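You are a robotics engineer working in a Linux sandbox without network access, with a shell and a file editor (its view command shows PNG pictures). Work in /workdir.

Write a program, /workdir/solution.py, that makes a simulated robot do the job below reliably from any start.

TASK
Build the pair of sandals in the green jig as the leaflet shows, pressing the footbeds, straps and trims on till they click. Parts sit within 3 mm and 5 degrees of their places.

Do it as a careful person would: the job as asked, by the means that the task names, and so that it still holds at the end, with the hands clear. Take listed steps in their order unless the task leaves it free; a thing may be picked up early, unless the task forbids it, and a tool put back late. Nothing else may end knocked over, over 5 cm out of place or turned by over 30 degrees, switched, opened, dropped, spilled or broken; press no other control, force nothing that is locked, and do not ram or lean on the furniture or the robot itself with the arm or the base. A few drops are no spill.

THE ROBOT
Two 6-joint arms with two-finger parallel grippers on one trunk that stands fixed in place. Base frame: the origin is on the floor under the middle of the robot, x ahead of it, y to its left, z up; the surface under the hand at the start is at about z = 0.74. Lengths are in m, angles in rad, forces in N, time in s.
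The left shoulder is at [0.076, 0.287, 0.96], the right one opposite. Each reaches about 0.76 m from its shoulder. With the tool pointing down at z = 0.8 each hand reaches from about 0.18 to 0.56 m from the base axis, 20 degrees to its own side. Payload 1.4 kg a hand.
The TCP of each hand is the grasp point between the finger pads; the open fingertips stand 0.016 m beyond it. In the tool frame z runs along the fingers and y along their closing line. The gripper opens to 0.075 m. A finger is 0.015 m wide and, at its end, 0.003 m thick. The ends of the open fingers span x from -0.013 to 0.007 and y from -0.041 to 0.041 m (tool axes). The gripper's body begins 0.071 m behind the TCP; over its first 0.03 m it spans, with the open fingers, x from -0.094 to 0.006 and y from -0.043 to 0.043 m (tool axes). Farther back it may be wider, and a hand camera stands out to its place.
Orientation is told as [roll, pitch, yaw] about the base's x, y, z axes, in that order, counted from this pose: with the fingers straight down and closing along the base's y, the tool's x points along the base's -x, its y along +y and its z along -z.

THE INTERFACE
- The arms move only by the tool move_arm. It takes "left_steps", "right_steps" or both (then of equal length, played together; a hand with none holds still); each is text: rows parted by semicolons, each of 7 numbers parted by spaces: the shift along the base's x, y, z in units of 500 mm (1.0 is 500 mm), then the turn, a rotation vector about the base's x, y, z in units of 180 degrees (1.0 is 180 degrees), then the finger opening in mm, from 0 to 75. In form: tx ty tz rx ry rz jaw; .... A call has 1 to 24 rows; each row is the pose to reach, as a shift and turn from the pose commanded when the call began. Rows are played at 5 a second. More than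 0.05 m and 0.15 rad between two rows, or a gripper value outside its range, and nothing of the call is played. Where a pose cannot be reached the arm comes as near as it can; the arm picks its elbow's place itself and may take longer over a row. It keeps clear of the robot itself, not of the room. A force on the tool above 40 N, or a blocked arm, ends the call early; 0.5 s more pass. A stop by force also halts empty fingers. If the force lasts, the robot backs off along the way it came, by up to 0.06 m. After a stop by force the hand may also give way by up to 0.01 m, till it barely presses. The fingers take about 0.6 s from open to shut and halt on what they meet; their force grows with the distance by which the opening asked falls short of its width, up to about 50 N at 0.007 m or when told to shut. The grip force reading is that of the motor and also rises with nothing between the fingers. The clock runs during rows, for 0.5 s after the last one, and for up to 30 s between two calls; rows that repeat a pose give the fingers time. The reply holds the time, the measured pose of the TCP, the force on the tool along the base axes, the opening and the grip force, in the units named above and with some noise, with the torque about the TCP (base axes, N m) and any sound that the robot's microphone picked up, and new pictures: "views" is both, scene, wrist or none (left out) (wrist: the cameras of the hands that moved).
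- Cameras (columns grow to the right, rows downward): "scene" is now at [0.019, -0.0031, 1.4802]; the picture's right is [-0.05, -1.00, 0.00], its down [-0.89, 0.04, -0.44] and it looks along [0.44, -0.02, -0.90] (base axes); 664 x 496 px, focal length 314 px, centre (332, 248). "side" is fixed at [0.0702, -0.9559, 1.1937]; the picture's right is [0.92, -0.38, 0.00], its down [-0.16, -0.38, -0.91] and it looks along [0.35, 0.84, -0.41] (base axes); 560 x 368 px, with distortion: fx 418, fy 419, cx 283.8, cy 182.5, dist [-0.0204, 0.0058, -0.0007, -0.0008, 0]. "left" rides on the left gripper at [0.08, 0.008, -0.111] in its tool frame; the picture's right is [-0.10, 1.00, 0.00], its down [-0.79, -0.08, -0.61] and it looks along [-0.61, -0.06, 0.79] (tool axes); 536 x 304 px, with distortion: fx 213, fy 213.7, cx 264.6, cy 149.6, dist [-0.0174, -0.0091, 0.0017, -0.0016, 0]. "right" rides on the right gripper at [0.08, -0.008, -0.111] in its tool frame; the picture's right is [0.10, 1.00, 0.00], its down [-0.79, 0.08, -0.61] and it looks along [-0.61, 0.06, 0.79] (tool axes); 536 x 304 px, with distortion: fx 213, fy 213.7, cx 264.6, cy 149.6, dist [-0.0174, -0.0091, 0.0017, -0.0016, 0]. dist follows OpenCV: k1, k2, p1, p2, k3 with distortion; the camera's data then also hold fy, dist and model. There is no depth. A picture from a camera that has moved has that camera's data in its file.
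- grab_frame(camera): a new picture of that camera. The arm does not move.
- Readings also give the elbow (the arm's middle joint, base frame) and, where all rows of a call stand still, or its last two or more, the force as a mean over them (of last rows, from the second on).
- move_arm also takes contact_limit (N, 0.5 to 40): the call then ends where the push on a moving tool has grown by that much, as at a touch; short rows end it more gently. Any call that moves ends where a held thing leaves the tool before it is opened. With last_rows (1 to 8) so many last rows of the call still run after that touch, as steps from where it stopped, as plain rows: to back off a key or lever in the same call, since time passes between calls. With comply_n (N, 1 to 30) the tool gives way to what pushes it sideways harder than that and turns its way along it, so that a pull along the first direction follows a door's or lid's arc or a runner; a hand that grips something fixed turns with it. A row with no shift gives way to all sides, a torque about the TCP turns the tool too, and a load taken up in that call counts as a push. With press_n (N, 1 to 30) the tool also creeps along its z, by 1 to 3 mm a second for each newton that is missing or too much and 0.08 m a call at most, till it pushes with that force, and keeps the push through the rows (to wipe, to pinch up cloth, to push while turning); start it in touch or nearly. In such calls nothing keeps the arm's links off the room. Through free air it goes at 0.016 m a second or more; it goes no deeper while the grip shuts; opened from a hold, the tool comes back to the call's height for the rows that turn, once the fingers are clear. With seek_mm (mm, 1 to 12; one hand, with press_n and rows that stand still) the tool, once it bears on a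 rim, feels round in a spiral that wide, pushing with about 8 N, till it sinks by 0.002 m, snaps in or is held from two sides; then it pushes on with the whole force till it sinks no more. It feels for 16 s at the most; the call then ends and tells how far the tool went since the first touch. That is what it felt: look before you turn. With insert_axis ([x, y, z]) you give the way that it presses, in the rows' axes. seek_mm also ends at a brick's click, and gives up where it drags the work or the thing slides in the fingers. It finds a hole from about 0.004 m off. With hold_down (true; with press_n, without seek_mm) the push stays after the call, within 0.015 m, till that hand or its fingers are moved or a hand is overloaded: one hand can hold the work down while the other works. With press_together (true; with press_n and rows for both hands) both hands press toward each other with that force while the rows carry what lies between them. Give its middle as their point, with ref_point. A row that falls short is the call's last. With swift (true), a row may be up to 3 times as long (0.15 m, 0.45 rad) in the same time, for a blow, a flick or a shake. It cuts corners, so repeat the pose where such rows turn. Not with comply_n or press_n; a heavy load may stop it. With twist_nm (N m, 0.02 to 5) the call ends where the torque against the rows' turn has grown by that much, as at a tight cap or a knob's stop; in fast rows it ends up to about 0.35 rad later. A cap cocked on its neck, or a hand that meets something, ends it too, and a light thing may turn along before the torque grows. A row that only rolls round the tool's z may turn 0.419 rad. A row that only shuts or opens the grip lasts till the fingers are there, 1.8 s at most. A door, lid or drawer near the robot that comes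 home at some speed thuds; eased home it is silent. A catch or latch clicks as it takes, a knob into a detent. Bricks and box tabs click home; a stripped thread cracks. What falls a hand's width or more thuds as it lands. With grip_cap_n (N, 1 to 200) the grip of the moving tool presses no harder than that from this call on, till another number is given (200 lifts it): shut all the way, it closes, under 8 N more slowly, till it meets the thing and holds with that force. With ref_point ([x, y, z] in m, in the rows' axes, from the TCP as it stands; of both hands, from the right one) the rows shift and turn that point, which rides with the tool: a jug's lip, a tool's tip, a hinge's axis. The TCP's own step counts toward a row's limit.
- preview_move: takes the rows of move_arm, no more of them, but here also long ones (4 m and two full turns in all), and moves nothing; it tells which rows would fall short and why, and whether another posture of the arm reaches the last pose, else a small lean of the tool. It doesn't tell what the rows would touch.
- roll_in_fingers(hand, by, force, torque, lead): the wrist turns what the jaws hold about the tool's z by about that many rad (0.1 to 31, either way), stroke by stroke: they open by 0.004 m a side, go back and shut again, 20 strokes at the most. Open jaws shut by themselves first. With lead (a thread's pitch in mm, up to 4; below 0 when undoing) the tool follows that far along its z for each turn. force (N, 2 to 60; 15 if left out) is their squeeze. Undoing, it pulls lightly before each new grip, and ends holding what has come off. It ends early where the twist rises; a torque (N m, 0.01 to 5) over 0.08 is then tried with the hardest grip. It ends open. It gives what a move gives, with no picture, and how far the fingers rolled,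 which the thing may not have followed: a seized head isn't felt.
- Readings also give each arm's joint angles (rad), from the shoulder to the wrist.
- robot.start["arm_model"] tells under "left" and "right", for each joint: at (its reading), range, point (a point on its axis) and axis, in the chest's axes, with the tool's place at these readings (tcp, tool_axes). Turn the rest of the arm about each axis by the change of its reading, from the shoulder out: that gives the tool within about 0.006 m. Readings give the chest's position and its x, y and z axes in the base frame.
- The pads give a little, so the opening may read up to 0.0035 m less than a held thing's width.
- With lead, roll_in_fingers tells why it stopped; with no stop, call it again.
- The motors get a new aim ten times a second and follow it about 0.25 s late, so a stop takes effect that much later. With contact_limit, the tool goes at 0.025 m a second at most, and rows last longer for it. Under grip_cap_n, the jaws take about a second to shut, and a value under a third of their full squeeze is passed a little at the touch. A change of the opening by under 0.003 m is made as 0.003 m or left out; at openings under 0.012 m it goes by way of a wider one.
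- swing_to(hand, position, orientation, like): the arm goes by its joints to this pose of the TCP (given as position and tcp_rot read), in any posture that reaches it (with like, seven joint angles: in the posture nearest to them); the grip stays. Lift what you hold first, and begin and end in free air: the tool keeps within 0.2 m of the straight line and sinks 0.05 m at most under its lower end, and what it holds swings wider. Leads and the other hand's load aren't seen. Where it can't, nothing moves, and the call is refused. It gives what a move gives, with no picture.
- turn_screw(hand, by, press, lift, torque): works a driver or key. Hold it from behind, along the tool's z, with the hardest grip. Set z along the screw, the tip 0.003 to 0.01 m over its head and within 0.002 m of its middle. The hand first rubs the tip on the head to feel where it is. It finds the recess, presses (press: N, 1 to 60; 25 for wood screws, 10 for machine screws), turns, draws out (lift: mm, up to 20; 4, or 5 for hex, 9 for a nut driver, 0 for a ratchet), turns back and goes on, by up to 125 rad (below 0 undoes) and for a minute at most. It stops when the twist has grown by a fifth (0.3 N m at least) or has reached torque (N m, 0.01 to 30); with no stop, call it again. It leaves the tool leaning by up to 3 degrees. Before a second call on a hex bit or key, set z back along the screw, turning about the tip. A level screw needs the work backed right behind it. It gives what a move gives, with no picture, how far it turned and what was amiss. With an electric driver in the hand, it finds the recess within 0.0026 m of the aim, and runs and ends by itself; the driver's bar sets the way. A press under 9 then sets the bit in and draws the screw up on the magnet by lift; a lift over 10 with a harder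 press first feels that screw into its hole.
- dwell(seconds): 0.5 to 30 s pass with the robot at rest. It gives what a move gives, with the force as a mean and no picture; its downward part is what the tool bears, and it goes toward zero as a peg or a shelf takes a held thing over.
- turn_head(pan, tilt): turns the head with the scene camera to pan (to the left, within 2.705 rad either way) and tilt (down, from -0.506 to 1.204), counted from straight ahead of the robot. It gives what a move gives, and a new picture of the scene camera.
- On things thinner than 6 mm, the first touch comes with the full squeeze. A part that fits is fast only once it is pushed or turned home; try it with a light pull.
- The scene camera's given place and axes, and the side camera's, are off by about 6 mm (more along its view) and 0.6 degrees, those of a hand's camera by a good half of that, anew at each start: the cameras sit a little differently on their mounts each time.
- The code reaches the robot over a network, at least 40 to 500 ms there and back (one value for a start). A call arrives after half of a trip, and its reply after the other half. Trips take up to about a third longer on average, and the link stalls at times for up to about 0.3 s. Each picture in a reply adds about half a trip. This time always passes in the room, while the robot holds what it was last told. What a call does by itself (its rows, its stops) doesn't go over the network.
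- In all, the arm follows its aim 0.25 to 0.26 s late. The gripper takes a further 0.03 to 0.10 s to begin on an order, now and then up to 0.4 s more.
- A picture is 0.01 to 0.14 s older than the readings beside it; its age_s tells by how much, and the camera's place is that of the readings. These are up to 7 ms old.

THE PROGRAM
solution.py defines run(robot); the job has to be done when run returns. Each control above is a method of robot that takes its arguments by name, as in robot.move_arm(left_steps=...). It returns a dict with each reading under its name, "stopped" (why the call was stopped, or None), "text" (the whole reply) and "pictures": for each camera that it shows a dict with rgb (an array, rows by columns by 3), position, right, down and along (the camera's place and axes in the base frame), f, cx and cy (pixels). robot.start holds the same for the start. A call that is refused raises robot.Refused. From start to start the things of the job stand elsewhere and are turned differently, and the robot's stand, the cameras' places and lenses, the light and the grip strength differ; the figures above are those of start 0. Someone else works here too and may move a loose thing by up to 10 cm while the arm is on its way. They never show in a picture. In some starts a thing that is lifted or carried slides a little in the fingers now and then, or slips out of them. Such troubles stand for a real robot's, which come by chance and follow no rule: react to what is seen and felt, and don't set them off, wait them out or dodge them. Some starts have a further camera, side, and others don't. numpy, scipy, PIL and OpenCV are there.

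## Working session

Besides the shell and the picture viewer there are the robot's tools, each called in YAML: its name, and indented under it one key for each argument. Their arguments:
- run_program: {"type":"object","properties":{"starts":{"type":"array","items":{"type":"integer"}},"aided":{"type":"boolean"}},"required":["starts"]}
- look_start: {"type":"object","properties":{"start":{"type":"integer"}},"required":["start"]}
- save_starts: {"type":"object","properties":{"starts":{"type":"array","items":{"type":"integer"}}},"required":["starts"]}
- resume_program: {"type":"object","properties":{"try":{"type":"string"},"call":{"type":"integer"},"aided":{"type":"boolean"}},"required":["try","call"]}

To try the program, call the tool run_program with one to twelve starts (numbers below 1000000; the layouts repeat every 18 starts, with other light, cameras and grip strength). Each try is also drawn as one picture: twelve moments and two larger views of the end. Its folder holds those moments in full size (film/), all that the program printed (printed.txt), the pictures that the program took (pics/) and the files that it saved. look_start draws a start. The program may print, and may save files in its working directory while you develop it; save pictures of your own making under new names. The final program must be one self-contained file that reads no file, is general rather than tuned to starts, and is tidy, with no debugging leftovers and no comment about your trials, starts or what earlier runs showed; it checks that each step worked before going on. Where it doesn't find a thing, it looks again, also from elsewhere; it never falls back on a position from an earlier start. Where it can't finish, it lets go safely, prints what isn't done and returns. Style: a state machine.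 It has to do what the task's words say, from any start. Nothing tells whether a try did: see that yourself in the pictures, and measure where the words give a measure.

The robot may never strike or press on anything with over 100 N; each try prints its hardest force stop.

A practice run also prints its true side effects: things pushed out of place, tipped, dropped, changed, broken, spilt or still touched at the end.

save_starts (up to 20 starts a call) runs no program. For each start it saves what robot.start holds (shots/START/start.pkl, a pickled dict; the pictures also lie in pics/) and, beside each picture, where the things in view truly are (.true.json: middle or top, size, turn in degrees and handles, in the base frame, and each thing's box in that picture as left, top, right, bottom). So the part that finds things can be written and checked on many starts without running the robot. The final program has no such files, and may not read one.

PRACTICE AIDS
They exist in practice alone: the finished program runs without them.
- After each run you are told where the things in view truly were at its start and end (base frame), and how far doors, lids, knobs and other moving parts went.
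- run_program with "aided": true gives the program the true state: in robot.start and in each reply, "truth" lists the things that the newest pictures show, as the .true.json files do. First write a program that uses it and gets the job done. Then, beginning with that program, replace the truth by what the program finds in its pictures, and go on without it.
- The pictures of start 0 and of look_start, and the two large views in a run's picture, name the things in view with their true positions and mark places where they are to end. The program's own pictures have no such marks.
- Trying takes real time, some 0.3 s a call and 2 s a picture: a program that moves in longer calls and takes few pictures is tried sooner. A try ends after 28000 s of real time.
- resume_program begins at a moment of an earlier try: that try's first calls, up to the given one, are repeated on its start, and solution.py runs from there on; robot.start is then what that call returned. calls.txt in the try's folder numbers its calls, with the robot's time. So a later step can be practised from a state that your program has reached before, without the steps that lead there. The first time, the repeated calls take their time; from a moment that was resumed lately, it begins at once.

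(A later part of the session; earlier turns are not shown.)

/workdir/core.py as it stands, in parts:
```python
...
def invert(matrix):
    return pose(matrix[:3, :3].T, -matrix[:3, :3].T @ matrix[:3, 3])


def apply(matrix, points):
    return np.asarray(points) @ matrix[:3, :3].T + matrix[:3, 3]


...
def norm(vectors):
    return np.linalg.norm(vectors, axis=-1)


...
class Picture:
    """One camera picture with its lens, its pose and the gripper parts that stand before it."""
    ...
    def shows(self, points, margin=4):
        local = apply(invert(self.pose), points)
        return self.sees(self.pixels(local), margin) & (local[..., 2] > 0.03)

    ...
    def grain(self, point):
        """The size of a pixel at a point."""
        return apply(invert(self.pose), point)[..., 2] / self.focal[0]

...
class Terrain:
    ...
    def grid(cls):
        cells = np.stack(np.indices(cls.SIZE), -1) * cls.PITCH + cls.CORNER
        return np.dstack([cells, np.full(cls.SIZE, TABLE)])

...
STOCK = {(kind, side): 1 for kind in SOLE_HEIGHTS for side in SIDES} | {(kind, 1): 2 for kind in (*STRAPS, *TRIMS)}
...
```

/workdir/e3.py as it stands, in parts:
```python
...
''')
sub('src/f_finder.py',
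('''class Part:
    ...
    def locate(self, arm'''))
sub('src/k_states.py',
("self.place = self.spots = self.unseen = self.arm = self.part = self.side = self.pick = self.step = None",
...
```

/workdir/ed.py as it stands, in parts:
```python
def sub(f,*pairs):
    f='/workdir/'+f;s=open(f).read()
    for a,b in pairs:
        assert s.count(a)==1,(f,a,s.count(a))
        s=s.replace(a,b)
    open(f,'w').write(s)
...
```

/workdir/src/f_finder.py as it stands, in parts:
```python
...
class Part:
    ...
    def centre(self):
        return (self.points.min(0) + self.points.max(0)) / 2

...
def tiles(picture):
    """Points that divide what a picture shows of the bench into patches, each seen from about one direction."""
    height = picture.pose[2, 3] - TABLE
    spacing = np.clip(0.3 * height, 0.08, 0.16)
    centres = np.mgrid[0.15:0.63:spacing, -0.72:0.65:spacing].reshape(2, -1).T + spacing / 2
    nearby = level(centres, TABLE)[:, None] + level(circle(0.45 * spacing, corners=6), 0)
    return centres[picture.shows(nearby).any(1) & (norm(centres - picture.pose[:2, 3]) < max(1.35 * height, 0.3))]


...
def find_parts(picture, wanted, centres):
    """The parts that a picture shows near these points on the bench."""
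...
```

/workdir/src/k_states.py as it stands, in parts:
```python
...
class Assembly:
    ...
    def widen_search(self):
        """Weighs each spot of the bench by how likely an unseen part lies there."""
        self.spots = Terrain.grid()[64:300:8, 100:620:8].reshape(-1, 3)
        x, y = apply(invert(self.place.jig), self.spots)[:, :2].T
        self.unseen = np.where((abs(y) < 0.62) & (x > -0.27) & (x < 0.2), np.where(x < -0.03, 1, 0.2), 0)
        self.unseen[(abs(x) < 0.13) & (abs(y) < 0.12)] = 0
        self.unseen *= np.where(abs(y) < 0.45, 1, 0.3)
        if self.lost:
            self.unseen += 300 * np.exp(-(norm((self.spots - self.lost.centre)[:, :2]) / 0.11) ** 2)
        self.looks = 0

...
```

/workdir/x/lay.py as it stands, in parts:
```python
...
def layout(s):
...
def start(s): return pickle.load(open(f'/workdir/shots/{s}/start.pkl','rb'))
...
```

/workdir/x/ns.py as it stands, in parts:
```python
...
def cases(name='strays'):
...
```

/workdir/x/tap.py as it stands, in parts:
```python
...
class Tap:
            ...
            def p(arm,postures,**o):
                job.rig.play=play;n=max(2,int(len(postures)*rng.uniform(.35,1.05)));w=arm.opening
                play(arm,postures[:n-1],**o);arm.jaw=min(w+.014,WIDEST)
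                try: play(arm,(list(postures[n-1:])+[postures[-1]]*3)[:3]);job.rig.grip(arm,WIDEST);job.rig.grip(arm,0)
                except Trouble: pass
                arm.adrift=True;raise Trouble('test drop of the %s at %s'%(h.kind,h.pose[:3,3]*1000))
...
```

```bash
cd /workdir && cat src/g_arm.py; cat x/ns.py x/n1.py x/ds.py x/snap.py x/tap.py mk.sh
```

```text
# ---------------------------------------------------------------- where the hands truly are

WIDEST = 0.075
BACKLASH = 0.003
# Of each joint: its offset, its give under load (rad per N m) and its lag behind the last motion.
USUAL_ERRORS = np.array([[0, 0, 0, 0, 0, 0], [0, 0.7, 0.5, 9, 12, 7.5], [-2, 0, 0, 0, -1, -1]]) / 1000
ERROR_SPREADS = np.array([[20, 15, 15, 40, 40, 40], [0.01, 1, 1.5, 4, 4, 3], [1, 0.3, 0.3, 0.5, 1, 1]]) / 1000
# The same for how far the readings trail the command, and how much that scatters from move to move.
USUAL_LAGS = np.array([[0, 0, 0, 0, 0, 0], [0, 0, 0, 0, 0, 0], [2.2, 7, 5, 3, 0.8, 3]]) / 1000
LAG_SPREADS = np.array([[5, 6, 6, 6, 6, 6], [0, 1.5, 2, 5, 5, 5], [1, 3, 3, 2, 1, 1.5]]) / 1000
LAG_SCATTER = np.array([1, 2, 3.5, 2.5, 1, 1]) / 1000


def box(x0, x1, y0, y1, z0, z1):
    return np.array(list(itertools.product((x0, x1), (y0, y1), (z0, z1)))) * MM


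class Arm:
    """One arm: its readings, what it was last told, and the errors that lie between readings and truth."""

    def __init__(self, side, reply):
        self.side, self.name = side, NAMES[side]
        self.errors, self.base, self.local = USUAL_ERRORS, np.eye(4), np.eye(4)
        self.joints, self.slack, self.load = None, np.zeros(6), np.zeros(6)
        self.read(reply)
        self.aim, self.jaw, self.adrift = self.joints, min(self.opening, WIDEST), False
        self.lags, self.lag_covariance = USUAL_LAGS, LAG_SPREADS.T[:, None] ** 2 * np.eye(3)
        self.learnt_at = self.joints
        self.given_mount = invert(chain(side, self.joints)[0]) @ Picture(reply["pictures"][self.name]).pose
        self.fingertips = Estimate(invert(self.given_mount), reframe(self.given_mount) @ spread((2.2, 2.2, 4.5), 0.2))
        self.mount = self.given_mount

    def read(self, reply):
        rotation = pose(Rotation.from_euler("xyz", reply[self.name + "_tcp_rot"]).as_matrix())
        self.follow(shift(*reply[self.name + "_position"]) @ rotation @ DOWNWARD)
        self.opening = reply[self.name + "_grip_width"]
        self.force = np.array(reply[self.name + "_contact_force"])

    def follow(self, reading):
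        joints = solve(self.side, reading)
        if self.joints is not None:
            self.slack = np.clip(self.slack + (joints - self.joints) / BACKLASH, -1, 1)
        self.joints = joints

    def causes(self, joints):
        slack = np.clip(self.slack + (joints - self.joints) / BACKLASH, -1, 1)
        return np.array([np.ones(6), weight_torques(self.side, joints) + self.load, slack])

    @property
    def tool(self):
        joints = self.joints + (self.errors * self.causes(self.joints)).sum(0)
        return self.local @ self.base @ chain(self.side, joints)[0]

    @property
    def fingers(self):
        return fingers(self.tool, self.opening)

    def joints_for(self, tool):
        """The readings at which the tool truly has this pose."""
        true = solve(self.side, invert(self.local @ self.base) @ tool)
        joints = true - (self.errors * self.causes(self.joints)).sum(0)
        return true - (self.errors * self.causes(joints)).sum(0)

    def rough_joints(self, tools):
        """The same for many poses, without the errors that depend on load."""
        return solve(self.side, invert(self.base) @ tools) - self.errors[0]

    def aim_for(self, joints):
        return joints + (self.lags * self.causes(joints)).sum(0)

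    def torques(self, joints, force):
        """What an upward force on the fingertips does about each joint."""
        return torques(self.side, joints, apply(chain(self.side, joints)[0], (0, 0, 0.008)), (0, 0, force))

    def pushing_aim(self, joints, slack, force):
        """The command that makes the hand push straight down in this posture."""
        lag = (self.lags * [np.ones(6), weight_torques(self.side, joints), slack]).sum(0)
        return joints + lag - self.torques(joints, force) / STIFFNESS

    def balls(self, joints):
        """The links and the hand in one or many postures."""
        tools = self.base @ chain(self.side, joints + self.errors[0])[0]
        return np.concatenate([link_balls(self.side, joints), carry(tools, hand_balls(self.jaw or self.opening))], -2)

    def learn_lag(self):
        """A Kalman step for each joint, after a move through free air."""
        causes = self.causes(self.joints).T
        self.lag_covariance[:, 0, 0] += (min(0.3 + 2 * abs(self.joints - self.learnt_at).max(), 1.2) * LAG_SCATTER) ** 2
        self.learnt_at = self.joints
        pull = np.einsum("jab,jb->ja", self.lag_covariance, causes)
        gain = pull / ((pull * causes).sum(1) + LAG_SCATTER ** 2)[:, None]
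        miss = np.clip(self.aim - self.aim_for(self.joints), -0.02, 0.02)
        self.lags = self.lags + (gain * miss[:, None]).T
        self.lag_covariance = self.lag_covariance - gain[:, :, None] * pull[:, None]

    def picture(self, reply):
        picture = Picture(reply["pictures"][self.name])
        self.follow(picture.pose @ invert(self.given_mount))
        picture.pose = self.tool @ self.mount
        width = 500 * self.opening + 27
        picture.block(apply(self.tool, box(-94, 8, -width, width, -56, -110)), 2)
        picture.block(apply(self.tool, box(-94, 8, -45, 45, -66, -130)), 2)
        return picture

    def find_fingers(self, picture):
        """Measures how the camera sits on the hand, from the fingers' outlines."""
        found = fit([picture], fingers(np.eye(4), self.opening), picture.pose @ self.fingertips.pose,
                    self.fingertips.doubt)
        if found.support > 0.6:
            self.fingertips = Estimate(invert(picture.pose) @ found.pose, found.doubt, found.support)
            self.mount = invert(self.fingertips.pose)
        self.view = picture.without(fingers(picture.pose @ self.fingertips.pose, self.opening))


class Calibration:
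    """Finds the arms' errors and the jig's pose from all that the hands' cameras have seen of the jig.

    The unknowns: six of the jig and the trunk, then for each arm its joints' errors, its camera and its base.
    """

    JIG_DOUBT = spread((15, 15, 0), (0, 0, 2))[:, [0, 1, 5]]
    TRUNK_DOUBT = reframe(shift(z=LINKS[0, 2])) @ spread((0, 0, 4), (0.5, 1.2, 0))[:, 2:5]
    OWN = {1: slice(6, 36), -1: slice(36, 66)}

    def __init__(self, arms, jig):
        self.arms, self.first_guess, self.jig = arms, jig, jig
        self.sightings = []
        self.state, self.covariance = np.zeros(66), np.eye(66)

    @staticmethod
    def base_doubt(arm):
        return reframe(shift(*LINKS[0] * (1, arm.side, 1))) @ spread(2, 0.25)

    def predict(self, arm, joints, causes):
        """The jig as the camera should see it, how that depends on the unknowns, and its scatter."""
        joints = joints + (arm.errors * causes).sum(0)
        tool = arm.base @ chain(arm.side, joints)[0]
        at_base, at_tool = reframe(invert(self.jig) @ arm.base), reframe(invert(self.jig) @ tool)
        motions = at_base @ screws(arm.side, joints)
        slopes = np.zeros((6, len(self.state)))
        slopes[:, :6] = np.c_[self.JIG_DOUBT, -at_base @ self.TRUNK_DOUBT]
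        slopes[:, self.OWN[arm.side]] = np.hstack([*(-motions * (causes * ERROR_SPREADS)[:, None]),
                                                   at_tool @ arm.fingertips.doubt, -at_base @ self.base_doubt(arm)])
        scatter = np.c_[motions * (0.0008, 0.0003, 0.0003, 0.0005, 0.0006, 0.0006), at_tool @ spread(0.25, 0.08)]
        return invert(tool @ arm.mount) @ self.jig, slopes, scatter @ scatter.T

    def doubt(self, arm):
        """How unsure the jig's pose is from where the camera stands now."""
        _, slopes, scatter = self.predict(arm, arm.joints, arm.causes(arm.joints))
        return np.linalg.cholesky(slopes @ self.covariance @ slopes.T + scatter)

    def gain(self, arm, joints):
        """How much a look from this posture would tell."""
        _, slopes, scatter = self.predict(arm, joints, arm.causes(joints))
        noise = scatter + spread(0.5, 0.2) ** 2
        return np.linalg.slogdet(slopes @ self.covariance @ slopes.T + noise)[1] - np.linalg.slogdet(noise)[1]

    def add(self, arm, picture, found):
        self.sightings.append((arm, arm.joints, arm.causes(arm.joints), invert(picture.pose) @ found.pose,
                               found.doubt @ found.doubt.T))
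        for _ in range(2 if len(self.sightings) < 12 else 1):
            self.improve()

    def improve(self):
        information, pull = np.eye(len(self.state)), -self.state
        for arm, joints, causes, seen, noise in self.sightings:
            due, slopes, scatter = self.predict(arm, joints, causes)
            miss = to_vector(invert(due) @ seen)
            weights = np.linalg.inv(noise + scatter)
            if len(self.sightings) > 12:
                weights /= 1 + miss @ weights @ miss / 40
            information += slopes.T @ weights @ slopes
            pull = pull + slopes.T @ weights @ miss
        self.covariance = np.linalg.inv(information)
        self.state = self.state + self.covariance @ pull
        self.jig = self.first_guess @ from_vector(self.JIG_DOUBT @ self.state[:3])
        for arm in self.arms:
            errors, camera, base = np.split(self.state[self.OWN[arm.side]], (18, 24))
            arm.errors = USUAL_ERRORS + errors.reshape(3, 6) * ERROR_SPREADS
            arm.mount = invert(arm.fingertips.pose @ from_vector(arm.fingertips.doubt @ camera))
            arm.base = from_vector(self.TRUNK_DOUBT @ self.state[3:6] + self.base_doubt(arm) @ base)


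# ---------------------------------------------------------------- moving

class Rig:
    """The robot's controls, told in true poses."""

    def __init__(self, robot):
        self.robot = robot
        self.arms = {side: Arm(side, robot.start) for side in SIDES}
        self.snaps = 0

    def call(self, control, **arguments):
        reply = getattr(self.robot, control)(**arguments)
        for arm in self.arms.values():
            arm.read(reply)
        self.snaps += reply["text"].count("snap")
        return reply

    def play(self, arm, postures, **options):
        """Sends postures as rows."""
        for batch in np.array_split(np.clip(postures, *RANGE), (len(postures) + 23) // 24):
            start, *tools = chain(arm.side, [arm.aim, *batch])[0]
            rows = [[*offset(start, tool) / np.repeat((0.5, np.pi), 3), arm.jaw / MM] for tool in tools]
            text = "; ".join(" ".join(f"{value:.6f}" for value in row) for row in rows)
            reply = self.call("move_arm", **{arm.name + "_steps": text}, **options)
            arm.aim = batch[-1]
            if reply["stopped"] or "commanded pose" in reply["text"] or "out of reach" in reply["text"]:
                arm.adrift = True
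                raise Trouble(f"the {arm.name} arm was stopped: {reply['stopped'] or 'it does not reach there'}")

    def sweep(self, arm, aims, pace=0.04):
        """Goes through these commands, by the joints, in rows of at most `pace`."""
        postures = [arm.aim]
        for aim in aims:
            tools = chain(arm.side, np.linspace(postures[-1], aim, 21))[0]
            steps = np.array([offset(a, b) for a, b in zip(tools, tools[1:])])
            count = 20 * max(norm(steps[:, :3]).max() / pace, norm(steps[:, 3:]).max() / 0.135)
            postures += list(np.linspace(postures[-1], aim, int(count) + 2)[1:])
        self.play(arm, postures[1:])

    def arrive(self, arm):
        """Checks a move through free air, and learns from it."""
        miss = offset(*chain(arm.side, [arm.aim, arm.aim_for(arm.joints)])[0])
        if norm(miss[:3]) > 0.02 or norm(miss[3:]) > 0.08:
            arm.adrift = True
            raise Trouble(f"the {arm.name} arm fell short of its aim")
        arm.learn_lag()

    def glide(self, arm, tools, pace=0.02, free=True):
        """Goes to a pose, or through several, in straight lines."""
        arm.load = np.zeros(6)
        corners, poses = [arm.tool, *np.reshape(tools, (-1, 4, 4))], []
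        for start, end in zip(corners, corners[1:]):
            way = offset(start, end)
            shares = np.linspace(0, 1, int(max(norm(way[:3]) / 0.02, norm(way[3:]) / 0.1)) + 2)[1:]
            poses += [displaced(start, way * share) for share in shares]
        self.sweep(arm, [arm.aim_for(arm.joints_for(tool)) for tool in poses], pace)
        if free:
            self.arrive(arm)

    def steer(self, arm, tool, across=1 * MM, upright=2 * MM, tries=3, pace=0.02):
        """Glides to a pose, and corrects till it is near enough."""
        for _ in range(tries):
            self.glide(arm, tool, pace)
            miss = offset(arm.tool, tool)
            if norm(miss[:2]) < across and abs(miss[2]) < upright:
                break

    def lower(self, arm, tool, pace):
        """Goes down to a pose in which the hand may touch the bench, and corrects where it is beside it or too high."""
        self.glide(arm, tool, pace, free=False)
        for _ in range(2):
            miss = offset(arm.tool, tool)
            if miss[2] > -7 * MM and (norm(miss[:2]) > 1.8 * MM or miss[2] < -1 * MM):
                self.sweep(arm, [arm.aim + arm.joints_for(tool) - arm.joints])
        if offset(arm.tool, tool)[2] < -4.5 * MM:
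            self.glide(arm, hovering(tool), 0.01)
            raise Trouble(f"something is in the way of the {arm.name} hand")

    def grip(self, arm, opening, force=200):
        arm.jaw = min(opening, WIDEST)
        self.play(arm, [arm.aim] * 3, grip_cap_n=force)

    def bear_down(self, arm, tool, *forces):
        """Pushes straight down with each force in turn on what the hand rests on, keeping the hand over this pose."""
        tool, aims = shift(z=arm.tool[2, 3] - tool[2, 3]) @ tool, []
        for force in forces:
            arm.load = arm.torques(arm.joints, force)
            aims.append(arm.pushing_aim(arm.joints_for(tool), np.zeros(6), force))
        self.sweep(arm, aims, 0.016)

    def stroke(self, arm, tool, points, force):
        """Leans on the work at a pose, and goes through points (x + yj) around it."""
        slack, before, aims = arm.slack, arm.joints, []
        for row, point in enumerate([0, 0, 0, *points]):
            joints = arm.joints_for(shift(point.real, point.imag) @ tool)
            slack, before = np.clip(slack + (joints - before) / BACKLASH, -1, 1), joints
            aims.append(arm.pushing_aim(joints, slack, force * min(row / 2, 1)))
        self.play(arm, aims)

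    def take_stock(self, arm):
        """Sets the command anew, where a stop has left it unknown."""
        arm.load, arm.aim, arm.adrift = np.zeros(6), arm.joints, False
        aim = np.clip(arm.aim_for(arm.joints), *RANGE)
        reading = chain(arm.side, aim)[0]
        angles = Rotation.from_matrix((reading @ DOWNWARD)[:3, :3]).as_euler("xyz")
        with contextlib.suppress(self.robot.Refused):
            self.call("swing_to", hand=arm.name, position=reading[:3, 3].tolist(), orientation=angles.tolist())
            arm.aim = aim

    def look(self, arm):
        reply = self.robot.grab_frame(camera=arm.name)
        self.snaps += reply["text"].count("snap")
        return arm.picture(reply)

    def scan(self, arm):
        """A hand's picture of the bench, with the fingers and the robot's stand left out."""
        picture = self.look(arm).without(arm.fingers)
        local = apply(invert(picture.pose), STAND_SKIN)
        picture.block(STAND_SKIN[(abs(local[:, :2]) < 1.7 * local[:, 2:]).all(1)], 0)
        return picture
from lay import *
def cases(name='strays'):
    C=pickle.load(open('/workdir/v/%s.pkl'%name,'rb'))
    for c in C:
        c['bare']=(c['ground']<=TABLE+1e-4)&(c['area']>0)
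        for d in c['views']:
            d['picture'].rgb=d['picture'].rgb.astype(np.float32)
            d['work']=[(JIG,d['jig'])]+[(shape_of(k,sd),d['jig']@d['outsoles'][sd]@seat(k)) for sd in SIDES for k in d['built'][sd]]
            t=np.array(c['truth']['centre'])+c['offset']
            d['others']=[p for p in (Part(*p) for p in d['loose']) if not (p.identity==(c['kind'],c['side']) and (p.stray or norm(p.centre-t)<.04))]
            d['known']=d['work']+[p.body for p in d['others']]
    return C
from ns import *
C=cases();ims=[]
for key,v in (('034_132:400',0),('034_137:448',1),('034_126:552',1),('034_133:296',0),('034_126:169',0),('034_130:479',0)):
    c=[c for c in C if '%s:%d'%(c['run'],c['call'])==key][0];d=c['views'][v];P=d['picture']
    grid=Terrain.grid();eye=P.pose[:3,3];local=apply(invert(P.pose),grid);t0=time.time()
    valid=P.shows(grid)&c['bare']&(norm(grid-eye)<2.2*(eye[2]-TABLE))
    due=np.ones(grid.shape,np.float32);due[valid]=cast(P.pose,d['known'],local[valid]/local[valid][:,2:])[1]
    seen=logarithm(P.sample(P.pixels(local))+8);due=logarithm(blur(due,.6));seen-=np.median((seen-due)[valid],0);print(valid.sum(),time.time()-t0)
    i,j=Terrain.cells(np.array(c['truth']['centre']));w=(slice(i-64,i+64),slice(j-64,j+64));un=np.linalg.inv(WHITENING)
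    row=[np.exp(seen@un.T)*150,np.exp(due@un.T)*150,128+np.repeat((seen-due)[...,:1],3,2)*100,128+np.dstack([(seen-due)[...,1],0*seen[...,0],(seen-due)[...,2]])*200]
    ims+=[cv2.resize(np.clip((r*valid[...,None])[w],0,255).astype(np.uint8)[::-1,::-1],None,fx=1.5,fy=1.5) for r in row]
sheet(ims,8)
# ds.py RUN... : collects the scans that follow a loss, with the truth of the lost part -> v/strays.pkl
from lay import *
NAME={v:k for k,v in KIND.items()}
out=[]
for run in sys.argv[2:]:
    S=scans(run);first=[d for d in S if d['arm']==0][0];B=Bench(first['picture']);B.explain(JIG,first['jig'])
    later=S[S.index(first):S.index(first)+14]
    for d in later:
        if d['lost'] is None:
            for p in d['others']: B.explain(*p.body)
    ground=B.ground;folder='/workdir/runs/'+run.replace('_','_start')
    snaps=sorted(int(f.split('snap')[-1][:-4]) for f in glob.glob(folder+'/snap*.pkl'))
    log=pickle.load(open(folder+'/log.pkl','rb'))
    for k,nx in zip(snaps,snaps[1:]+[9999]):
        end=min([i for i in range(k+6,len(log)) if log[i]['a'].get('grip_cap_n')==10]+[nx])
        mine=[d for d in S if k<d['call']<end and d['lost']]
        if not mine: continue
        kind,side,pose=mine[0]['lost'];name=NAME.get(kind) or NAMES[side]+' '+kind.replace('cork','cork platform')
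        before=[t for e in log[:k-4] if e['o'].get('truth') for t in e['o']['truth'] if t['name']==name]
        ts=[t for e in log[k+4:end] if e['o'].get('truth') for t in e['o']['truth'] if t['name']==name]
        ts=[t for t in ts if kind in SOLE_HEIGHTS or not any(norm(np.subtract(t['centre'],b['centre']))<.003 for b in before)]
        truth=ts[-1] if ts else None
        soles=[t for d in mine for t in d['truth'] if 'outsole' in t['name'] and abs(t['centre'][2]-.765)<.0011 and abs(t['yaw']+90)<2]
        J=mine[0]['jig'];tj=np.round((J[:2,3]-(0,.02))/.05)*.05+(0,.02)
        views=[d for d in mine if d['arm']][:5]+[d for d in mine if not d['arm']][:1]
        for d in views:
            P=d['picture'];P.rgb=P.rgb.astype(np.uint8);d.pop('P',0);d.pop('work',0);d.pop('others',0)
        out.append(dict(run=run,call=k,kind=kind,side=side,lost=pose,truth=truth,offset=np.r_[J[:2,3]-tj,0],views=views,ground=ground,area=B.area,loose=mine[0]['loose']))
        print(run,k,kind,side,truth and (truth['centre'],truth['tilt']),out[-1]['offset']*1000,[d['call'] for d in views],flush=True)
pickle.dump(out,open('/workdir/v/%s.pkl'%sys.argv[1],'wb'))
# snap.py RUN... : replays with the run's own program; pickles the job at each entry of `recover` after a part was lost, and all later scans
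import sys,pickle,copy,os
from rp import *
for run in sys.argv[1:]:
    run=run.replace('_','_start');S,folder=load(run);tap=S.Tap(None,folder,None);job=S.Assembly(tap)
    exec(open(folder+'/solution.py').read().split('\n')[-2],S.__dict__)
    rec=job.recover;scans=[]
    def recover():
        if job.hold and job.hold.arm.opening<.0006 or job.hold and job.hold.arm.adrift:
            k=len(tap.log)-1;robot=job.rig.robot;job.rig.robot=None
            hooks=[(o,{n:o.__dict__.pop(n) for n in list(o.__dict__) if callable(o.__dict__[n])}) for o in(job,job.rig,job.pilot)]
            pickle.dump(job,open(folder+'/snap%d.pkl'%k,'wb'));job.rig.robot=robot
            for o,h in hooks: o.__dict__.update(h)
            print(run,k,job.hold.kind,flush=True)
        return rec()
    job.recover=recover
    def keep(P,arm):
        d={k:v for k,v in P.__dict__.items() if k!='rgb'};d['blocked']=S.np.packbits(d['blocked']);pl=job.place
        if pl: scans.append(dict(call=len(tap.log)-1,P=d,arm=arm,jig=pl.jig,outsoles=dict(pl.outsoles),built=copy.deepcopy(pl.built),missing=pl.missing(),
            loose=[(p.kind,p.side,p.pose,p.score,p.grain,p.support,p.stray) for p in pl.loose],lost=job.lost and (job.lost.kind,job.lost.side,job.lost.pose)))
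    scan=job.rig.scan
    def sc(arm):
        P=scan(arm);keep(P,arm.side);return P
    job.rig.scan=sc;over=job.overview
    def ov():
        P=over();keep(P,0);return P
    job.overview=ov
    if S.DROPS: S.dropper(job,tap)
    try: job.run()
    except SystemExit as e: print(e)
    pickle.dump(scans,open(folder+'/scans.pkl','wb'))

# ---- development wrapper: logs every call, traces states, can replay a log
import pickle,time,os,traceback,resource
np.set_printoptions(precision=1,suppress=True,linewidth=200)
class Tap:
    def __init__(s,robot,folder=None,upto=None):
        s.r=robot;s.Refused=getattr(robot,'Refused',ZeroDivisionError);s.folder=folder
        s.old=pickle.load(open(folder+'/log.pkl','rb'))[:None if upto is None else upto+1] if folder else []
        s.log=[];s.start=s.keep('start',{},s.load(0) if folder else robot.start);s.clock=0
    def load(s,k):
        o=dict(s.old[k]['o'])
        o['pictures']={c:dict(p,rgb=cv2.imdecode(p['rgb'],1)) for c,p in o.get('pictures',{}).items()}
        return o
    def keep(s,n,a,o):
        q=dict(o);q['pictures']={c:dict(p,rgb=cv2.imencode('.png',np.asarray(p['rgb']))[1]) for c,p in (o.get('pictures') or {}).items()}
        s.log.append(dict(n=n,a=a,o=q));s.clock=o.get('clock',getattr(s,'clock',0));return o
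    def __getattr__(s,n):
        def f(**a):
            k=len(s.log)
            if k<len(s.old):
                if s.old[k]['n']!=n: raise SystemExit('replay diverges at %d: %s, was %s'%(k,n,s.old[k]['n']))
                return s.keep(n,a,s.load(k))
            if s.r is None: raise SystemExit('log ends')
            return s.keep(n,a,getattr(s.r,n)(**a))
        return f
    def save(s): pickle.dump(s.log,open('log.pkl','wb'))
STATES='survey calibrate search choose approach take inspect rest hand_over align insert press release verify recover finish push drag take_trim lift bring withdraw'.split()
def trace(job,tap,out):
    def say(*a): print('%4d %4.0fs'%(len(tap.log)-1,tap.clock),*a,file=out,flush=True)
    job.say=say
    def wrap(name,f):
        def g():
            t=time.process_time()
            try: return f()
            except Trouble as e: say('!!',name,e);raise
            finally:
                x=''
                if name in('survey','calibrate','search') and job.place: x='missing '+' '.join(k for k,s in job.place.missing())
                if name=='choose' and job.pick: x=('EARLY ' if job.early else '')+('STRAY ' if job.part.stray else '')+'%s side %d arm %d at %s tilt %.0f'%(job.part.kind,job.side,job.arm.side,job.part.centre*1000,np.degrees(np.arccos(np.clip(-(job.part.pose@job.pick.grasp.tool)[2,2],-1,1))))
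                if name=='inspect' and job.hold and job.step: x='%s w=%.1f'%(job.step.action,job.hold.arm.opening*1000)
                if name=='verify': x='%s'%(misfit(job.part.kind,job.goal,job.part.pose)*1000)
                if name in('insert','press','push'): x='snaps %d'%(job.rig.snaps-job.snaps)
                if name=='choose': x+=' rss %d'%(resource.getrusage(0).ru_maxrss/1024)
                say(name,x,'cpu %.0f'%(time.process_time()-t))
        return g
    for name in STATES:
        if hasattr(job,name): setattr(job,name,wrap(name,getattr(job,name)))
    def spy(obj,name,fmt):
        f=getattr(obj,name)
        def g(*a,**k):
            r=f(*a,**k);say('   ',name,fmt(r,*a));return r
        setattr(obj,name,g)
    spy(job,'measure',lambda r:'%s aim %s'%(to_vector(r)*1000,job.aim*1000))
    spy(job.rig,'bear_down',lambda r,arm,T,F,*a:'%s snaps %d %s f %s'%(F,job.snapped,offset(T,arm.tool)*1000,arm.force))
    spy(job.rig,'lower',lambda r,arm,T,*a:offset(T,arm.tool)*1000)
    global fit
    plain=fit
    def seen(pictures,bodies,frame,doubt,*a,**k):
        r=plain(pictures,bodies,frame,doubt,*a,**k);import sys;who=sys._getframe(1).f_code.co_name
        if who=='hunt': who='' if sys._getframe(1).f_lineno<hunt.__code__.co_firstlineno+10 else sys._getframe(2).f_code.co_name
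        if who not in('','examine','examine_stray'):
            say('    fit',who,'%.2f %d'%(r.support,r.length),to_vector(invert(frame)@r.pose)*1000)
            if HOOK: HOOK(len(tap.log)-1,who,pictures[0],bodies,r,a[0] if a else ())
        return r
    fit=seen
DROPS={};HOOK=None;REPLAY=(None,None);STOP=None
def dropper(job,tap):
    rng=np.random.default_rng(int(abs(tap.start['left_position'][0]+tap.start['right_position'][1]*7)*1e5));travel=job.pilot.travel;play=job.rig.play;count={}
    def t(arm,tool):
        h=job.hold
        if h and h.arm is arm and count.get(h.kind,0)<2 and rng.random()<DROPS.get(h.kind,0):
            count[h.kind]=count.get(h.kind,0)+1
            def p(arm,postures,**o):
                job.rig.play=play;n=max(2,int(len(postures)*rng.uniform(.35,1.05)));w=arm.opening
                play(arm,postures[:n-1],**o);arm.jaw=min(w+.014,WIDEST)
                try: play(arm,(list(postures[n-1:])+[postures[-1]]*3)[:3]);job.rig.grip(arm,WIDEST);job.rig.grip(arm,0)
                except Trouble: pass
                arm.adrift=True;raise Trouble('test drop of the %s at %s'%(h.kind,h.pose[:3,3]*1000))
            job.rig.play=p
        return travel(arm,tool)
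    job.pilot.travel=t
def run(robot):
    tap=Tap(robot,*REPLAY);job=Assembly(tap);trace(job,tap,open('trace.txt','w'))
    if STOP:
        choose=job.choose;job.choose=lambda:job.finish if STOP(job) else choose()
    if DROPS: dropper(job,tap)
    try: job.run()
    finally: tap.save()
#!/bin/bash
# mk.sh ['extra python'] : development build of solution.py
cd /workdir; python3 build.py; (cat core.py x/tap.py; echo "$1") > solution.py; python3 -m pyflakes core.py 2>/dev/null; python3 -c "import solution"
```

```bash
cd /workdir && cat x/lay.py x/rp.py ed.py; ls shots | head -40; ls x; ls runs | tail -20; df -h . | tail -1
```

```text
import sys;sys.path.insert(0,'/workdir')
from core import *
import core,json,glob,pickle,time
exec(open('/workdir/x/dev.py').read())
def layout(s):
    seen=[]
    for f in sorted(glob.glob(f'/workdir/shots/{s}/pics/*.true.json')):
        for t in json.load(open(f))['things']:
            if not any(t['centre']==u['centre'] for u in seen): seen.append(t)
    out=[]
    for t in seen:
        try: k,sd,T=true_part(t)
        except Exception: continue
        if k in KINDS: out.append(Part(k,sd if k in SOLE_HEIGHTS else 1,T))
    return out
def start(s): return pickle.load(open(f'/workdir/shots/{s}/start.pkl','rb'))
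WANT=[(k,sd) for k in KINDS for sd in (SIDES if k in SOLE_HEIGHTS else (1,))]
def obs(folder):
    out=[]
    for d in pickle.load(open('/workdir/runs/%s/obs.pkl'%folder,'rb')):
        P=Picture.__new__(Picture);P.rgb=d['rgb'].astype(np.float32);P.size=np.array(P.rgb.shape[1::-1])
        for k in('pose','focal','centre','lens','blocked','call','centres','jig','truth'): setattr(P,k,d[k])
        out.append(P)
    return out
def sheet(ims,cols,dst='/workdir/v/a.png'):
    h=max(i.shape[0] for i in ims);w=max(i.shape[1] for i in ims)
    W=np.zeros((h*((len(ims)+cols-1)//cols),w*min(cols,len(ims)),3),np.uint8)
    for k,i in enumerate(ims): W[k//cols*h:k//cols*h+i.shape[0],k%cols*w:k%cols*w+i.shape[1]]=i
    cv2.imwrite(dst,W[...,::-1])
def label(im,t):
    im=np.ascontiguousarray(im);cv2.putText(im,t,(3,13),0,.42,(0,0,0),3);cv2.putText(im,t,(3,13),0,.42,(255,255,0),1);return im
def fits(run):
    log=pickle.load(open('/workdir/runs/%s/log.pkl'%run,'rb'));out=pickle.load(open('/workdir/runs/%s/fits.pkl'%run,'rb'))
    sh=lambda n:JIG if n=='jig' else FINGERS[n[1]] if n[0]=='finger' else shape_of(n[0],n[1] if n[0] in SOLE_HEIGHTS else 1)
    class D(dict):
        __getattr__=dict.__getitem__
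        @property
        def picture(d):
            P=Picture.__new__(Picture);P.__dict__.update(d['P']);P.rgb=cv2.imdecode(list(log[d.call]['o']['pictures'].values())[0]['rgb'],1).astype(np.float32)
            P.blocked=np.unpackbits(P.blocked)[:P.size.prod()].reshape(P.size[::-1]);return P
        @property
        def placed(d): return [(s,d.pose@T) for s,T in d.bodies]
        def true(d,kind,near):
            c=[true_part(t)[2] for t in d.truth or [] if true_part(t)[0]==kind];return min(c,key=lambda T:norm(T[:3,3]-near[:3,3])) if c else None
    out=[D(d) for d in out]
    for d in out:
        for k in('bodies','others'): d[k]=[(sh(n),T) for n,T in d[k]]
    return out
def apprs(run,f='appr'):
    log=pickle.load(open('/workdir/runs/%s/log.pkl'%run,'rb'));out=pickle.load(open('/workdir/runs/%s/%s.pkl'%(run,f),'rb'))
    for d in out:
        P=Picture.__new__(Picture);P.__dict__.update(d['P']);P.rgb=cv2.imdecode(list(log[d['call']]['o']['pictures'].values())[0]['rgb'],1).astype(np.float32)
        P.blocked=np.unpackbits(P.blocked)[:P.size.prod()].reshape(P.size[::-1]);d['picture']=P
        d['part']=Part(d['kind'],d['side'],d['pose'],0,d['grain'])
        d['work']=[(JIG,d['jig'])]+[(shape_of(k,sd),d['jig']@d['outsoles'][sd]@seat(k)) for sd in SIDES for k in d['built'][sd]]
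        d['others']=[Part(*p) for p in d['loose']]
    return out
def bench(f):
    d=pickle.load(open(f,'rb'));P=Picture.__new__(Picture);P.__dict__.update(d['P']);B=Bench(P);B.explain(JIG,d['jig']);loose=[Part(*p) for p in d['loose']]
    for p in loose: B.explain(*p.body)
    return P,B,d['jig'],loose
def scans(run):
    run=run.replace('_','_start') if 'start' not in run else run
    log=pickle.load(open('/workdir/runs/%s/log.pkl'%run,'rb'));out=pickle.load(open('/workdir/runs/%s/scans.pkl'%run,'rb'))
    for d in out:
        o=log[d['call']]['o'];P=Picture.__new__(Picture);P.__dict__.update(d['P']);P.rgb=cv2.imdecode(list(o['pictures'].values())[0]['rgb'],1).astype(np.float32)
        P.blocked=np.unpackbits(P.blocked)[:P.size.prod()].reshape(P.size[::-1]);d['picture']=P;d['truth']=o.get('truth')
        d['work']=[(JIG,d['jig'])]+[(shape_of(k,sd),d['jig']@d['outsoles'][sd]@seat(k)) for sd in SIDES for k in d['built'][sd]]
        d['others']=[Part(*p) for p in d['loose']]
    return out
# replay(folder,upto) -> (module, job, tap): replays a log with the run's own solution.py; hook(job,tap,S) may patch things
import sys,os,pickle,importlib.util,hashlib
def load(folder):
    folder='/workdir/runs/'+folder
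    spec=importlib.util.spec_from_file_location('sol',folder+'/solution.py');S=importlib.util.module_from_spec(spec);sys.modules['sol']=S;spec.loader.exec_module(S)
    return S,folder
def replay(folder,upto=None,hook=None):
    S,folder=load(folder);tap=S.Tap(None,folder,upto);job=S.Assembly(tap)
    if hook: hook(job,tap,S)
    try: job.run()
    except SystemExit as e: print(e)
    return S,job,tap
def sub(f,*pairs):
    f='/workdir/'+f;s=open(f).read()
    for a,b in pairs:
        assert s.count(a)==1,(f,a,s.count(a))
        s=s.replace(a,b)
    open(f,'w').write(s)
def cut(f,a,b,new):
    f='/workdir/'+f;s=open(f).read();assert s.count(a)==1,(a,s.count(a));i=s.index(a);j=s.index(b,i+1) if b else len(s)
    open(f,'w').write(s[:i]+new+s[j:])
0
1
10
11
12
13
14
15
16
17
2
3
4
5
6
7
8
9
a1.py
a2.py
a3.py
a4.py
b1.py
b2.py
b3.py
ba.py
ba1.py
ba2.py
c1.py
c2.py
c3.py
cl.py
cl2.py
cv0.py
d1.py
d2.py
d3.py
d4.py
d5.py
dev.py
ds.py
dump.py
dump2.py
dump3.py
e1.py
e10.py
e11.py
e12.py
e2.py
e3.py
e4.py
e5.py
e6.py
e7.py
e8.py
e9.py
ends.py
f1.py
f2.py
f3.py
f4.py
f5.py
f6.py
fs.py
fs2.py
fs3.py
g1.py
g2.py
g3.py
g4.py
gw.py
h1.py
h2.py
j1.py
k5.py
k6.py
k7.py
kin1.py
kin2.py
kin3.py
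kin4.py
lay.py
lg.py
lib0.py
m1.py
m2.py
m3.py
m4.py
mon.sh
n1.py
ns.py
p1.py
p2.py
p3.py
p4.py
p5.py
p6.py
pv.py
pw.py
q1.py
q2.py
q3.py
q4.py
q5.py
qa.sh
r1.py
r2.py
r3.py
r4.py
r5.py
r6.py
r7.py
r8.py
r9.py
rp.py
s1.py
s2.py
s3.py
s4.py
s5.py
s6.py
s7.py
s8.py
sf.py
sf2.py
snap.py
st.py
stops.py
t1.py
t2.py
t3.py
t4.py
tap.py
032_start122
032_start123
032_start124
032_start125
033_start111
033_start116
033_start119
033_start124
034_start126
034_start127
034_start128
034_start129
034_start130
034_start131
034_start132
034_start133
034_start134
034_start135
034_start136
034_start137
/dev/vda        252G  9.0G   73G  11% /
```

```bash
cd /workdir && python3 - <<'E'
from ed import *
sub('src/f_finder.py',("np.mgrid[0.15:0.63:spacing,","np.mgrid[0.15:0.75:spacing,"))
sub('src/k_states.py',("(x > -0.27) & (x < 0.2)","(x > -0.27) & (x < 0.3)"),("Terrain.grid()[64:300:8,","Terrain.grid()[64:320:8,"))
E
./mk.sh; cat > x/n2.py <<'E'
from lay import *
for s in map(int,sys.argv[1:]):
    st=start(s);P=Picture(st['pictures']['scene']);t0=time.time();L=layout(s)
    c=tiles(P);F=find_parts(P,list(STOCK),c)
    bad=[p for p in F if not any(q.identity==p.identity and norm(q.centre-p.centre)[...]<.03 for q in L)]
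    miss=[q for q in L if not any(q.identity==p.identity and norm(q.centre-p.centre)<.03 for p in F)]
    print(s,len(c),'%.0fs'%(time.time()-t0),'extra',[(p.kind,np.round(p.centre[:2],2).tolist(),round(p.score,2)) for p in bad],'miss',[(q.kind,np.round(q.centre[:2],2).tolist()) for q in miss],'far',[(q.kind,np.round(q.centre[:2],2).tolist()) for q in L if q.centre[0]>.55],flush=True)
E
cd x; export OMP_NUM_THREADS=1; (timeout 550 python3 n2.py 0 1 2 3 4 5 6 7 8 > ../v/o1.txt &  timeout 550 python3 n2.py 9 10 11 12 13 14 15 16 17 > ../v/o2.txt; wait); cat ../v/o1.txt ../v/o2.txt
```

```text
0 36 18s extra [('ankle', [0.27, -0.48], np.float64(0.2)), ('dome', [0.3, -0.05], np.float64(0.13))] miss [('outsole', [0.49, 0.14]), ('cork', [0.46, -0.34]), ('cork', [0.47, 0.3]), ('buckle', [0.24, -0.06]), ('dome', [0.23, -0.12]), ('flower', [0.25, -0.19]), ('buckle', [0.29, -0.12])] far [('footbed', [0.64, -0.48])]
1 36 18s extra [('ankle', [0.29, -0.41], np.float64(0.19))] miss [('outsole', [0.5, 0.19]), ('cork', [0.52, -0.3]), ('outsole', [0.53, -0.2]), ('cork', [0.52, 0.33]), ('buckle', [0.28, 0.19]), ('ankle', [0.34, 0.52]), ('instep', [0.38, -0.53]), ('buckle', [0.33, 0.01])] far [('footbed', [0.7, 0.5])]
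2 36 18s extra [('ankle', [0.27, -0.49], np.float64(0.27)), ('dome', [0.29, 0.05], np.float64(0.12))] miss [('buckle', [0.27, -0.02])] far [('cork', [0.61, 0.33])]
3 36 18s extra [('ankle', [0.28, -0.45], np.float64(0.21)), ('dome', [0.24, -0.28], np.float64(0.14))] miss [('outsole', [0.46, -0.18]), ('cork', [0.52, 0.34]), ('footbed', [0.57, 0.49]), ('flower', [0.35, 0.36]), ('dome', [0.28, 0.04])] far [('footbed', [0.57, 0.49]), ('footbed', [0.57, -0.42])]
4 36 18s extra [('ankle', [0.37, -0.35], np.float64(0.28)), ('dome', [0.34, -0.13], np.float64(0.1))] miss [('outsole', [0.6, 0.28]), ('cork', [0.57, -0.25]), ('outsole', [0.58, -0.12]), ('cork', [0.66, 0.4]), ('flower', [0.39, 0.46]), ('buckle', [0.46, 0.39]), ('ankle', [0.61, 0.63]), ('dome', [0.38, 0.05]), ('toe', [0.38, -0.2]), ('buckle', [0.33, 0.05])] far [('outsole', [0.6, 0.28]), ('cork', [0.57, -0.25]), ('outsole', [0.58, -0.12]), ('cork', [0.66, 0.4]), ('footbed', [0.56, 0.51]), ('ankle', [0.61, 0.63]), ('footbed', [0.57, -0.37])]
5 36 18s extra [('ankle', [0.35, -0.45], np.float64(0.24))] miss [('outsole', [0.48, -0.11]), ('cork', [0.6, 0.43]), ('flower', [0.28, 0.18]), ('buckle', [0.27, 0.1]), ('flower', [0.37, 0.29]), ('buckle', [0.25, 0.01])] far [('cork', [0.6, 0.43])]
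6 36 18s extra [('ankle', [0.28, -0.52], np.float64(0.1))] miss [('outsole', [0.48, 0.15]), ('cork', [0.47, -0.35]), ('outsole', [0.49, -0.25]), ('toe', [0.57, 0.52]), ('instep', [0.26, 0.42]), ('buckle', [0.25, 0.08]), ('dome', [0.25, 0.15])] far [('toe', [0.57, 0.52])]
7 36 18s extra [('ankle', [0.44, -0.58], np.float64(0.19))] miss [('buckle', [0.31, 0.03]), ('dome', [0.35, 0.21])] far [('outsole', [0.57, 0.09]), ('outsole', [0.58, -0.28]), ('footbed', [0.6, 0.37])]
8 36 18s extra [('ankle', [0.43, -0.11], np.float64(0.11))] miss [('cork', [0.47, 0.34]), ('footbed', [0.55, 0.52]), ('footbed', [0.45, -0.5]), ('buckle', [0.26, 0.07])] far []
9 36 19s extra [] miss [('outsole', [0.4, 0.11]), ('cork', [0.42, -0.4]), ('toe', [0.24, 0.4]), ('flower', [0.33, 0.25]), ('buckle', [0.22, -0.12]), ('ankle', [0.2, 0.25]), ('dome', [0.2, -0.19]), ('footbed', [0.46, -0.52]), ('flower', [0.2, -0.27])] far []
10 36 18s extra [('ankle', [0.22, -0.1], np.float64(0.17))] miss [('footbed', [0.45, 0.62]), ('buckle', [0.25, 0.21]), ('ankle', [0.24, 0.54]), ('dome', [0.2, 0.14]), ('buckle', [0.18, -0.25])] far []
11 36 18s extra [('ankle', [0.4, -0.46], np.float64(0.2))] miss [('outsole', [0.57, 0.18]), ('cork', [0.55, -0.34]), ('outsole', [0.55, -0.22]), ('cork', [0.61, 0.28]), ('flower', [0.4, 0.08]), ('dome', [0.34, -0.14]), ('flower', [0.35, -0.05])] far [('outsole', [0.57, 0.18]), ('cork', [0.55, -0.34]), ('outsole', [0.55, -0.22]), ('cork', [0.61, 0.28]), ('footbed', [0.63, 0.48]), ('footbed', [0.61, -0.5])]
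12 36 18s extra [] miss [('outsole', [0.37, 0.14]), ('cork', [0.42, -0.36]), ('flower', [0.18, 0.28]), ('buckle', [0.19, -0.15]), ('dome', [0.24, 0.35]), ('flower', [0.21, -0.34]), ('instep', [0.18, -0.45]), ('buckle', [0.18, 0.01])] far []
13 36 18s extra [('ankle', [0.5, -0.51], np.float64(0.26)), ('dome', [0.43, -0.11], np.float64(0.1))] miss [('cork', [0.52, -0.31]), ('outsole', [0.52, -0.19]), ('flower', [0.3, 0.14]), ('buckle', [0.31, 0.06]), ('dome', [0.53, 0.15])] far []
14 36 17s extra [('ankle', [0.23, -0.45], np.float64(0.19))] miss [('cork', [0.48, -0.4]), ('outsole', [0.44, -0.29]), ('cork', [0.6, 0.25]), ('buckle', [0.24, -0.12]), ('dome', [0.28, 0.16]), ('flower', [0.2, -0.19])] far [('cork', [0.6, 0.25]), ('footbed', [0.56, -0.53])]
15 36 18s extra [('ankle', [0.28, -0.49], np.float64(0.14))] miss [('outsole', [0.49, -0.15]), ('cork', [0.47, 0.34]), ('footbed', [0.59, 0.48]), ('footbed', [0.51, -0.5]), ('toe', [0.31, -0.17]), ('flower', [0.3, -0.27]), ('buckle', [0.25, -0.02])] far [('footbed', [0.59, 0.48])]
16 36 18s extra [('ankle', [0.24, -0.37], np.float64(0.28))] miss [('buckle', [0.2, -0.13]), ('dome', [0.24, 0.09]), ('instep', [0.29, -0.57]), ('buckle', [0.2, -0.02])] far []
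17 36 18s extra [('ankle', [0.28, -0.34], np.float64(0.1))] miss [('outsole', [0.45, 0.24]), ('cork', [0.45, -0.24]), ('cork', [0.47, 0.37]), ('toe', [0.23, 0.57]), ('buckle', [0.21, 0.14]), ('dome', [0.23, -0.04]), ('flower', [0.2, -0.26]), ('instep', [0.25, -0.48]), ('buckle', [0.21, -0.16])] far []
```

```bash
cd /workdir/x && cat dev.py | head -40; cat > n3.py <<'E'
from ns import *
for i,c in enumerate(cases()):
    t=c['truth'];p=np.array(t['centre'])+c['offset'];d=c['views'][0];j=apply(invert(d['jig']),p)
    print(i,c['run'],c['call'],c['kind'],c['side'],'jig',np.round(j*1000).astype(int),'tilt',round(t['tilt']),'moved %.0f'%(1000*norm((p-c['lost'][:3,3])[:2])),'views',' '.join(('H' if not d['arm'] else '')+('%.1f'%(1000*d['picture'].grain(p)) if d['picture'].shows(p) else '-') for d in c['views']))
E
python3 n3.py
```

```text
# ---- dev helpers
import pickle,time,os
np.set_printoptions(precision=1,suppress=True,linewidth=200)
KIND={'toe strap':'toe','instep strap':'instep','ankle strap':'ankle','leather flower':'flower','dress buckle':'buckle','dome stud':'dome'}
def true_part(t):
    n=t['name'];k=KIND.get(n) or n.split()[1];side=-1 if n.startswith('right') else 1
    T=shift(*t['centre'])@turn(z=(t['yaw']+90)*DEG)
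    if k in STRAPS and t['tilt']>45: T=T@turn(z=np.pi)@turn(y=np.pi/2)
    return k,side,T@shift(z=-t['size'][2]/2)
class Tap:
    def __init__(s,robot,replay=None):
        s.r=robot;s.Refused=robot.Refused;s.old=pickle.load(open('/workdir/runs/%s/log.pkl'%replay[0],'rb'))[:replay[1]+1] if replay else []
        s.start=s.old[0]['o'] if replay else robot.start;s.log=[dict(n='start',a={},o=dict(s.start))];s.last=s.start
    def __getattr__(s,n):
        def f(**a):
            k=len(s.log)
            if k<len(s.old):
                assert s.old[k]['n']==n,(k,n,s.old[k]['n'])
                if s.old[k]['a']!=a: print('replay differs',k)
                o=s.old[k]['o']
            else: o=getattr(s.r,n)(**a)
            s.last=o;s.log.append(dict(n=n,a=a,o=dict(o)));return o
        return f
    def save(s): pickle.dump(s.log,open('log.pkl','wb'))
def draw(P,bodies,r=75,z=3,others=(),centre=None,count=900,shaded=False):
    c=Contour(P,bodies,others,count,shaded)
    u=centre if centre is not None else (c.pixels.min(0)+c.pixels.max(0))/2 if len(c.pixels) else P.centre
    rx,ry=(r,r) if np.isscalar(r) else r
    M=np.array([[-z,0,rx*z+u[0]*z],[0,-z,ry*z+u[1]*z]],float)
    im=cv2.warpAffine(np.clip(P.rgb,0,255).astype(np.uint8),M,(int(2*rx*z),int(2*ry*z)),flags=cv2.INTER_CUBIC)
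    if len(c.pixels):
      for p in c.pixels@M[:,:2].T+M[:,2]:
        x,y=np.rint(p).astype(int)
        if 0<=x<im.shape[1] and 0<=y<im.shape[0]: im[y,x]=(0,255,255)
    return im
I4=np.eye(4)
0 034_126 169 footbed -1 jig [ 21 -69  39] tilt 8 moved 21 views 1.2 0.9
1 034_126 192 footbed -1 jig [  9 -65  40] tilt 8 moved 12 views 1.1 1.1
2 034_126 493 instep 1 jig [-26 -65  69] tilt 0 moved 29 views 1.1 0.8
3 034_126 552 instep 1 jig [-106  272   19] tilt 155 moved 228 views - - H2.9
4 034_127 133 cork -1 jig [ 15 -24  27] tilt 29 moved 37 views 1.0 1.1 1.3 - 1.0
5 034_128 54 outsole 1 jig [ 10 100  17] tilt 0 moved 11 views 1.1 0.8
6 034_128 137 cork -1 jig [ 26 116  15] tilt 14 moved 52 views 1.2 1.0
7 034_128 210 footbed -1 jig [  86 -287   -3] tilt 0 moved 107 views 1.3 0.8 1.1
8 034_128 332 footbed 1 jig [ 85 313  -3] tilt 0 moved 83 views 1.2 0.9
9 034_128 444 toe 1 jig [ 126 -319    4] tilt 90 moved 269 views - - H2.8
10 034_129 59 outsole 1 jig [ 4 83 23] tilt 8 moved 28 views 1.0 -
11 034_129 160 cork 1 jig [  31 -212    2] tilt 0 moved 104 views 1.3 0.9
12 034_129 180 cork 1 jig [ 1 59 19] tilt 0 moved 5 views 1.3 1.0
13 034_129 469 footbed -1 jig [ -7 -53   9] tilt 3 moved 14 views 1.3 H2.8
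14 034_130 113 outsole -1 jig [  -2 -169    9] tilt 0 moved 87 views 1.0 0.6
15 034_130 133 outsole -1 jig [  -9 -172    9] tilt 0 moved 92 views 1.0 0.6
16 034_130 182 cork -1 jig [  0 276   2] tilt 0 moved 9 views 1.1 -
17 034_130 479 instep 1 jig [  -5 -313    5] tilt 90 moved 259 views - H3.4
18 034_131 54 outsole 1 jig [-14 149  18] tilt 1 moved 31 views 1.0 0.8
19 034_131 143 cork -1 jig [ 28 -10  29] tilt 20 moved 57 views 1.3 -
20 034_131 165 cork 1 jig [-3 69 41] tilt 34 moved 6 views 1.3 H2.9
21 034_132 124 cork -1 jig [51 27 29] tilt 33 moved 104 views 0.9 - 1.2 1.4 0.9
22 034_132 180 cork -1 jig [ 14 -23  27] tilt 29 moved 35 views 1.1 0.9
23 034_132 253 cork -1 jig [  24 -141    8] tilt 7 moved 49 views 1.2 0.9
24 034_132 400 toe 1 jig [-13  -9  27] tilt 127 moved 50 views 1.0 1.1 0.8 1.2 -
25 034_133 85 outsole -1 jig [  52 -130   18] tilt 13 moved 62 views 1.2 0.6 0.6 0.6
26 034_133 139 cork -1 jig [ 70 192   2] tilt 0 moved 112 views 1.1 -
27 034_133 296 footbed -1 jig [   8 -125   17] tilt 33 moved 67 views 1.2 H3.5
28 034_134 56 outsole 1 jig [ 7 89 24] tilt 9 moved 36 views 1.0 0.8
29 034_134 132 cork -1 jig [ 15 -22  28] tilt 25 moved 39 views 1.2 1.0 0.9
30 034_134 154 cork -1 jig [ 14 -25  27] tilt 30 moved 12 views 1.2 1.3 1.1 1.2 1.0
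31 034_134 186 cork -1 jig [ 39 -94  27] tilt 30 moved 24 views 1.1 0.9
32 034_134 280 footbed -1 jig [  10 -127   16] tilt 32 moved 73 views 1.4 0.8 1.0 1.0
33 034_134 308 footbed -1 jig [  12 -133    7] tilt 12 moved 72 views 1.6 - -
34 034_135 257 toe 1 jig [-56 125  12] tilt 90 moved 48 views 1.1 -
35 034_135 277 toe 1 jig [-52  -1  15] tilt 100 moved 62 views 1.2 1.1 -
36 034_136 76 outsole -1 jig [  -1 -164    9] tilt 0 moved 80 views 1.0 0.8
37 034_136 97 outsole -1 jig [  1 -57  21] tilt 5 moved 3 views 1.1 0.7
38 034_136 296 footbed -1 jig [  69 -209   -3] tilt 0 moved 101 views 1.0 0.9
39 034_136 343 toe 1 jig [-136 -182   12] tilt 157 moved 98 views 1.0 0.9 0.8 1.2 0.9
40 034_137 103 outsole -1 jig [ 14 -80  24] tilt 0 moved 25 views 1.3 0.6
41 034_137 251 cork 1 jig [  34 -201    2] tilt 0 moved 105 views 1.5 1.1
42 034_137 388 toe 1 jig [-383  -58 -690] tilt 90 moved 261 views - 3.8 - - -
43 034_137 448 toe 1 jig [-58  11  21] tilt 161 moved 150 views 0.7 0.9 - 1.4 - H3.3
```

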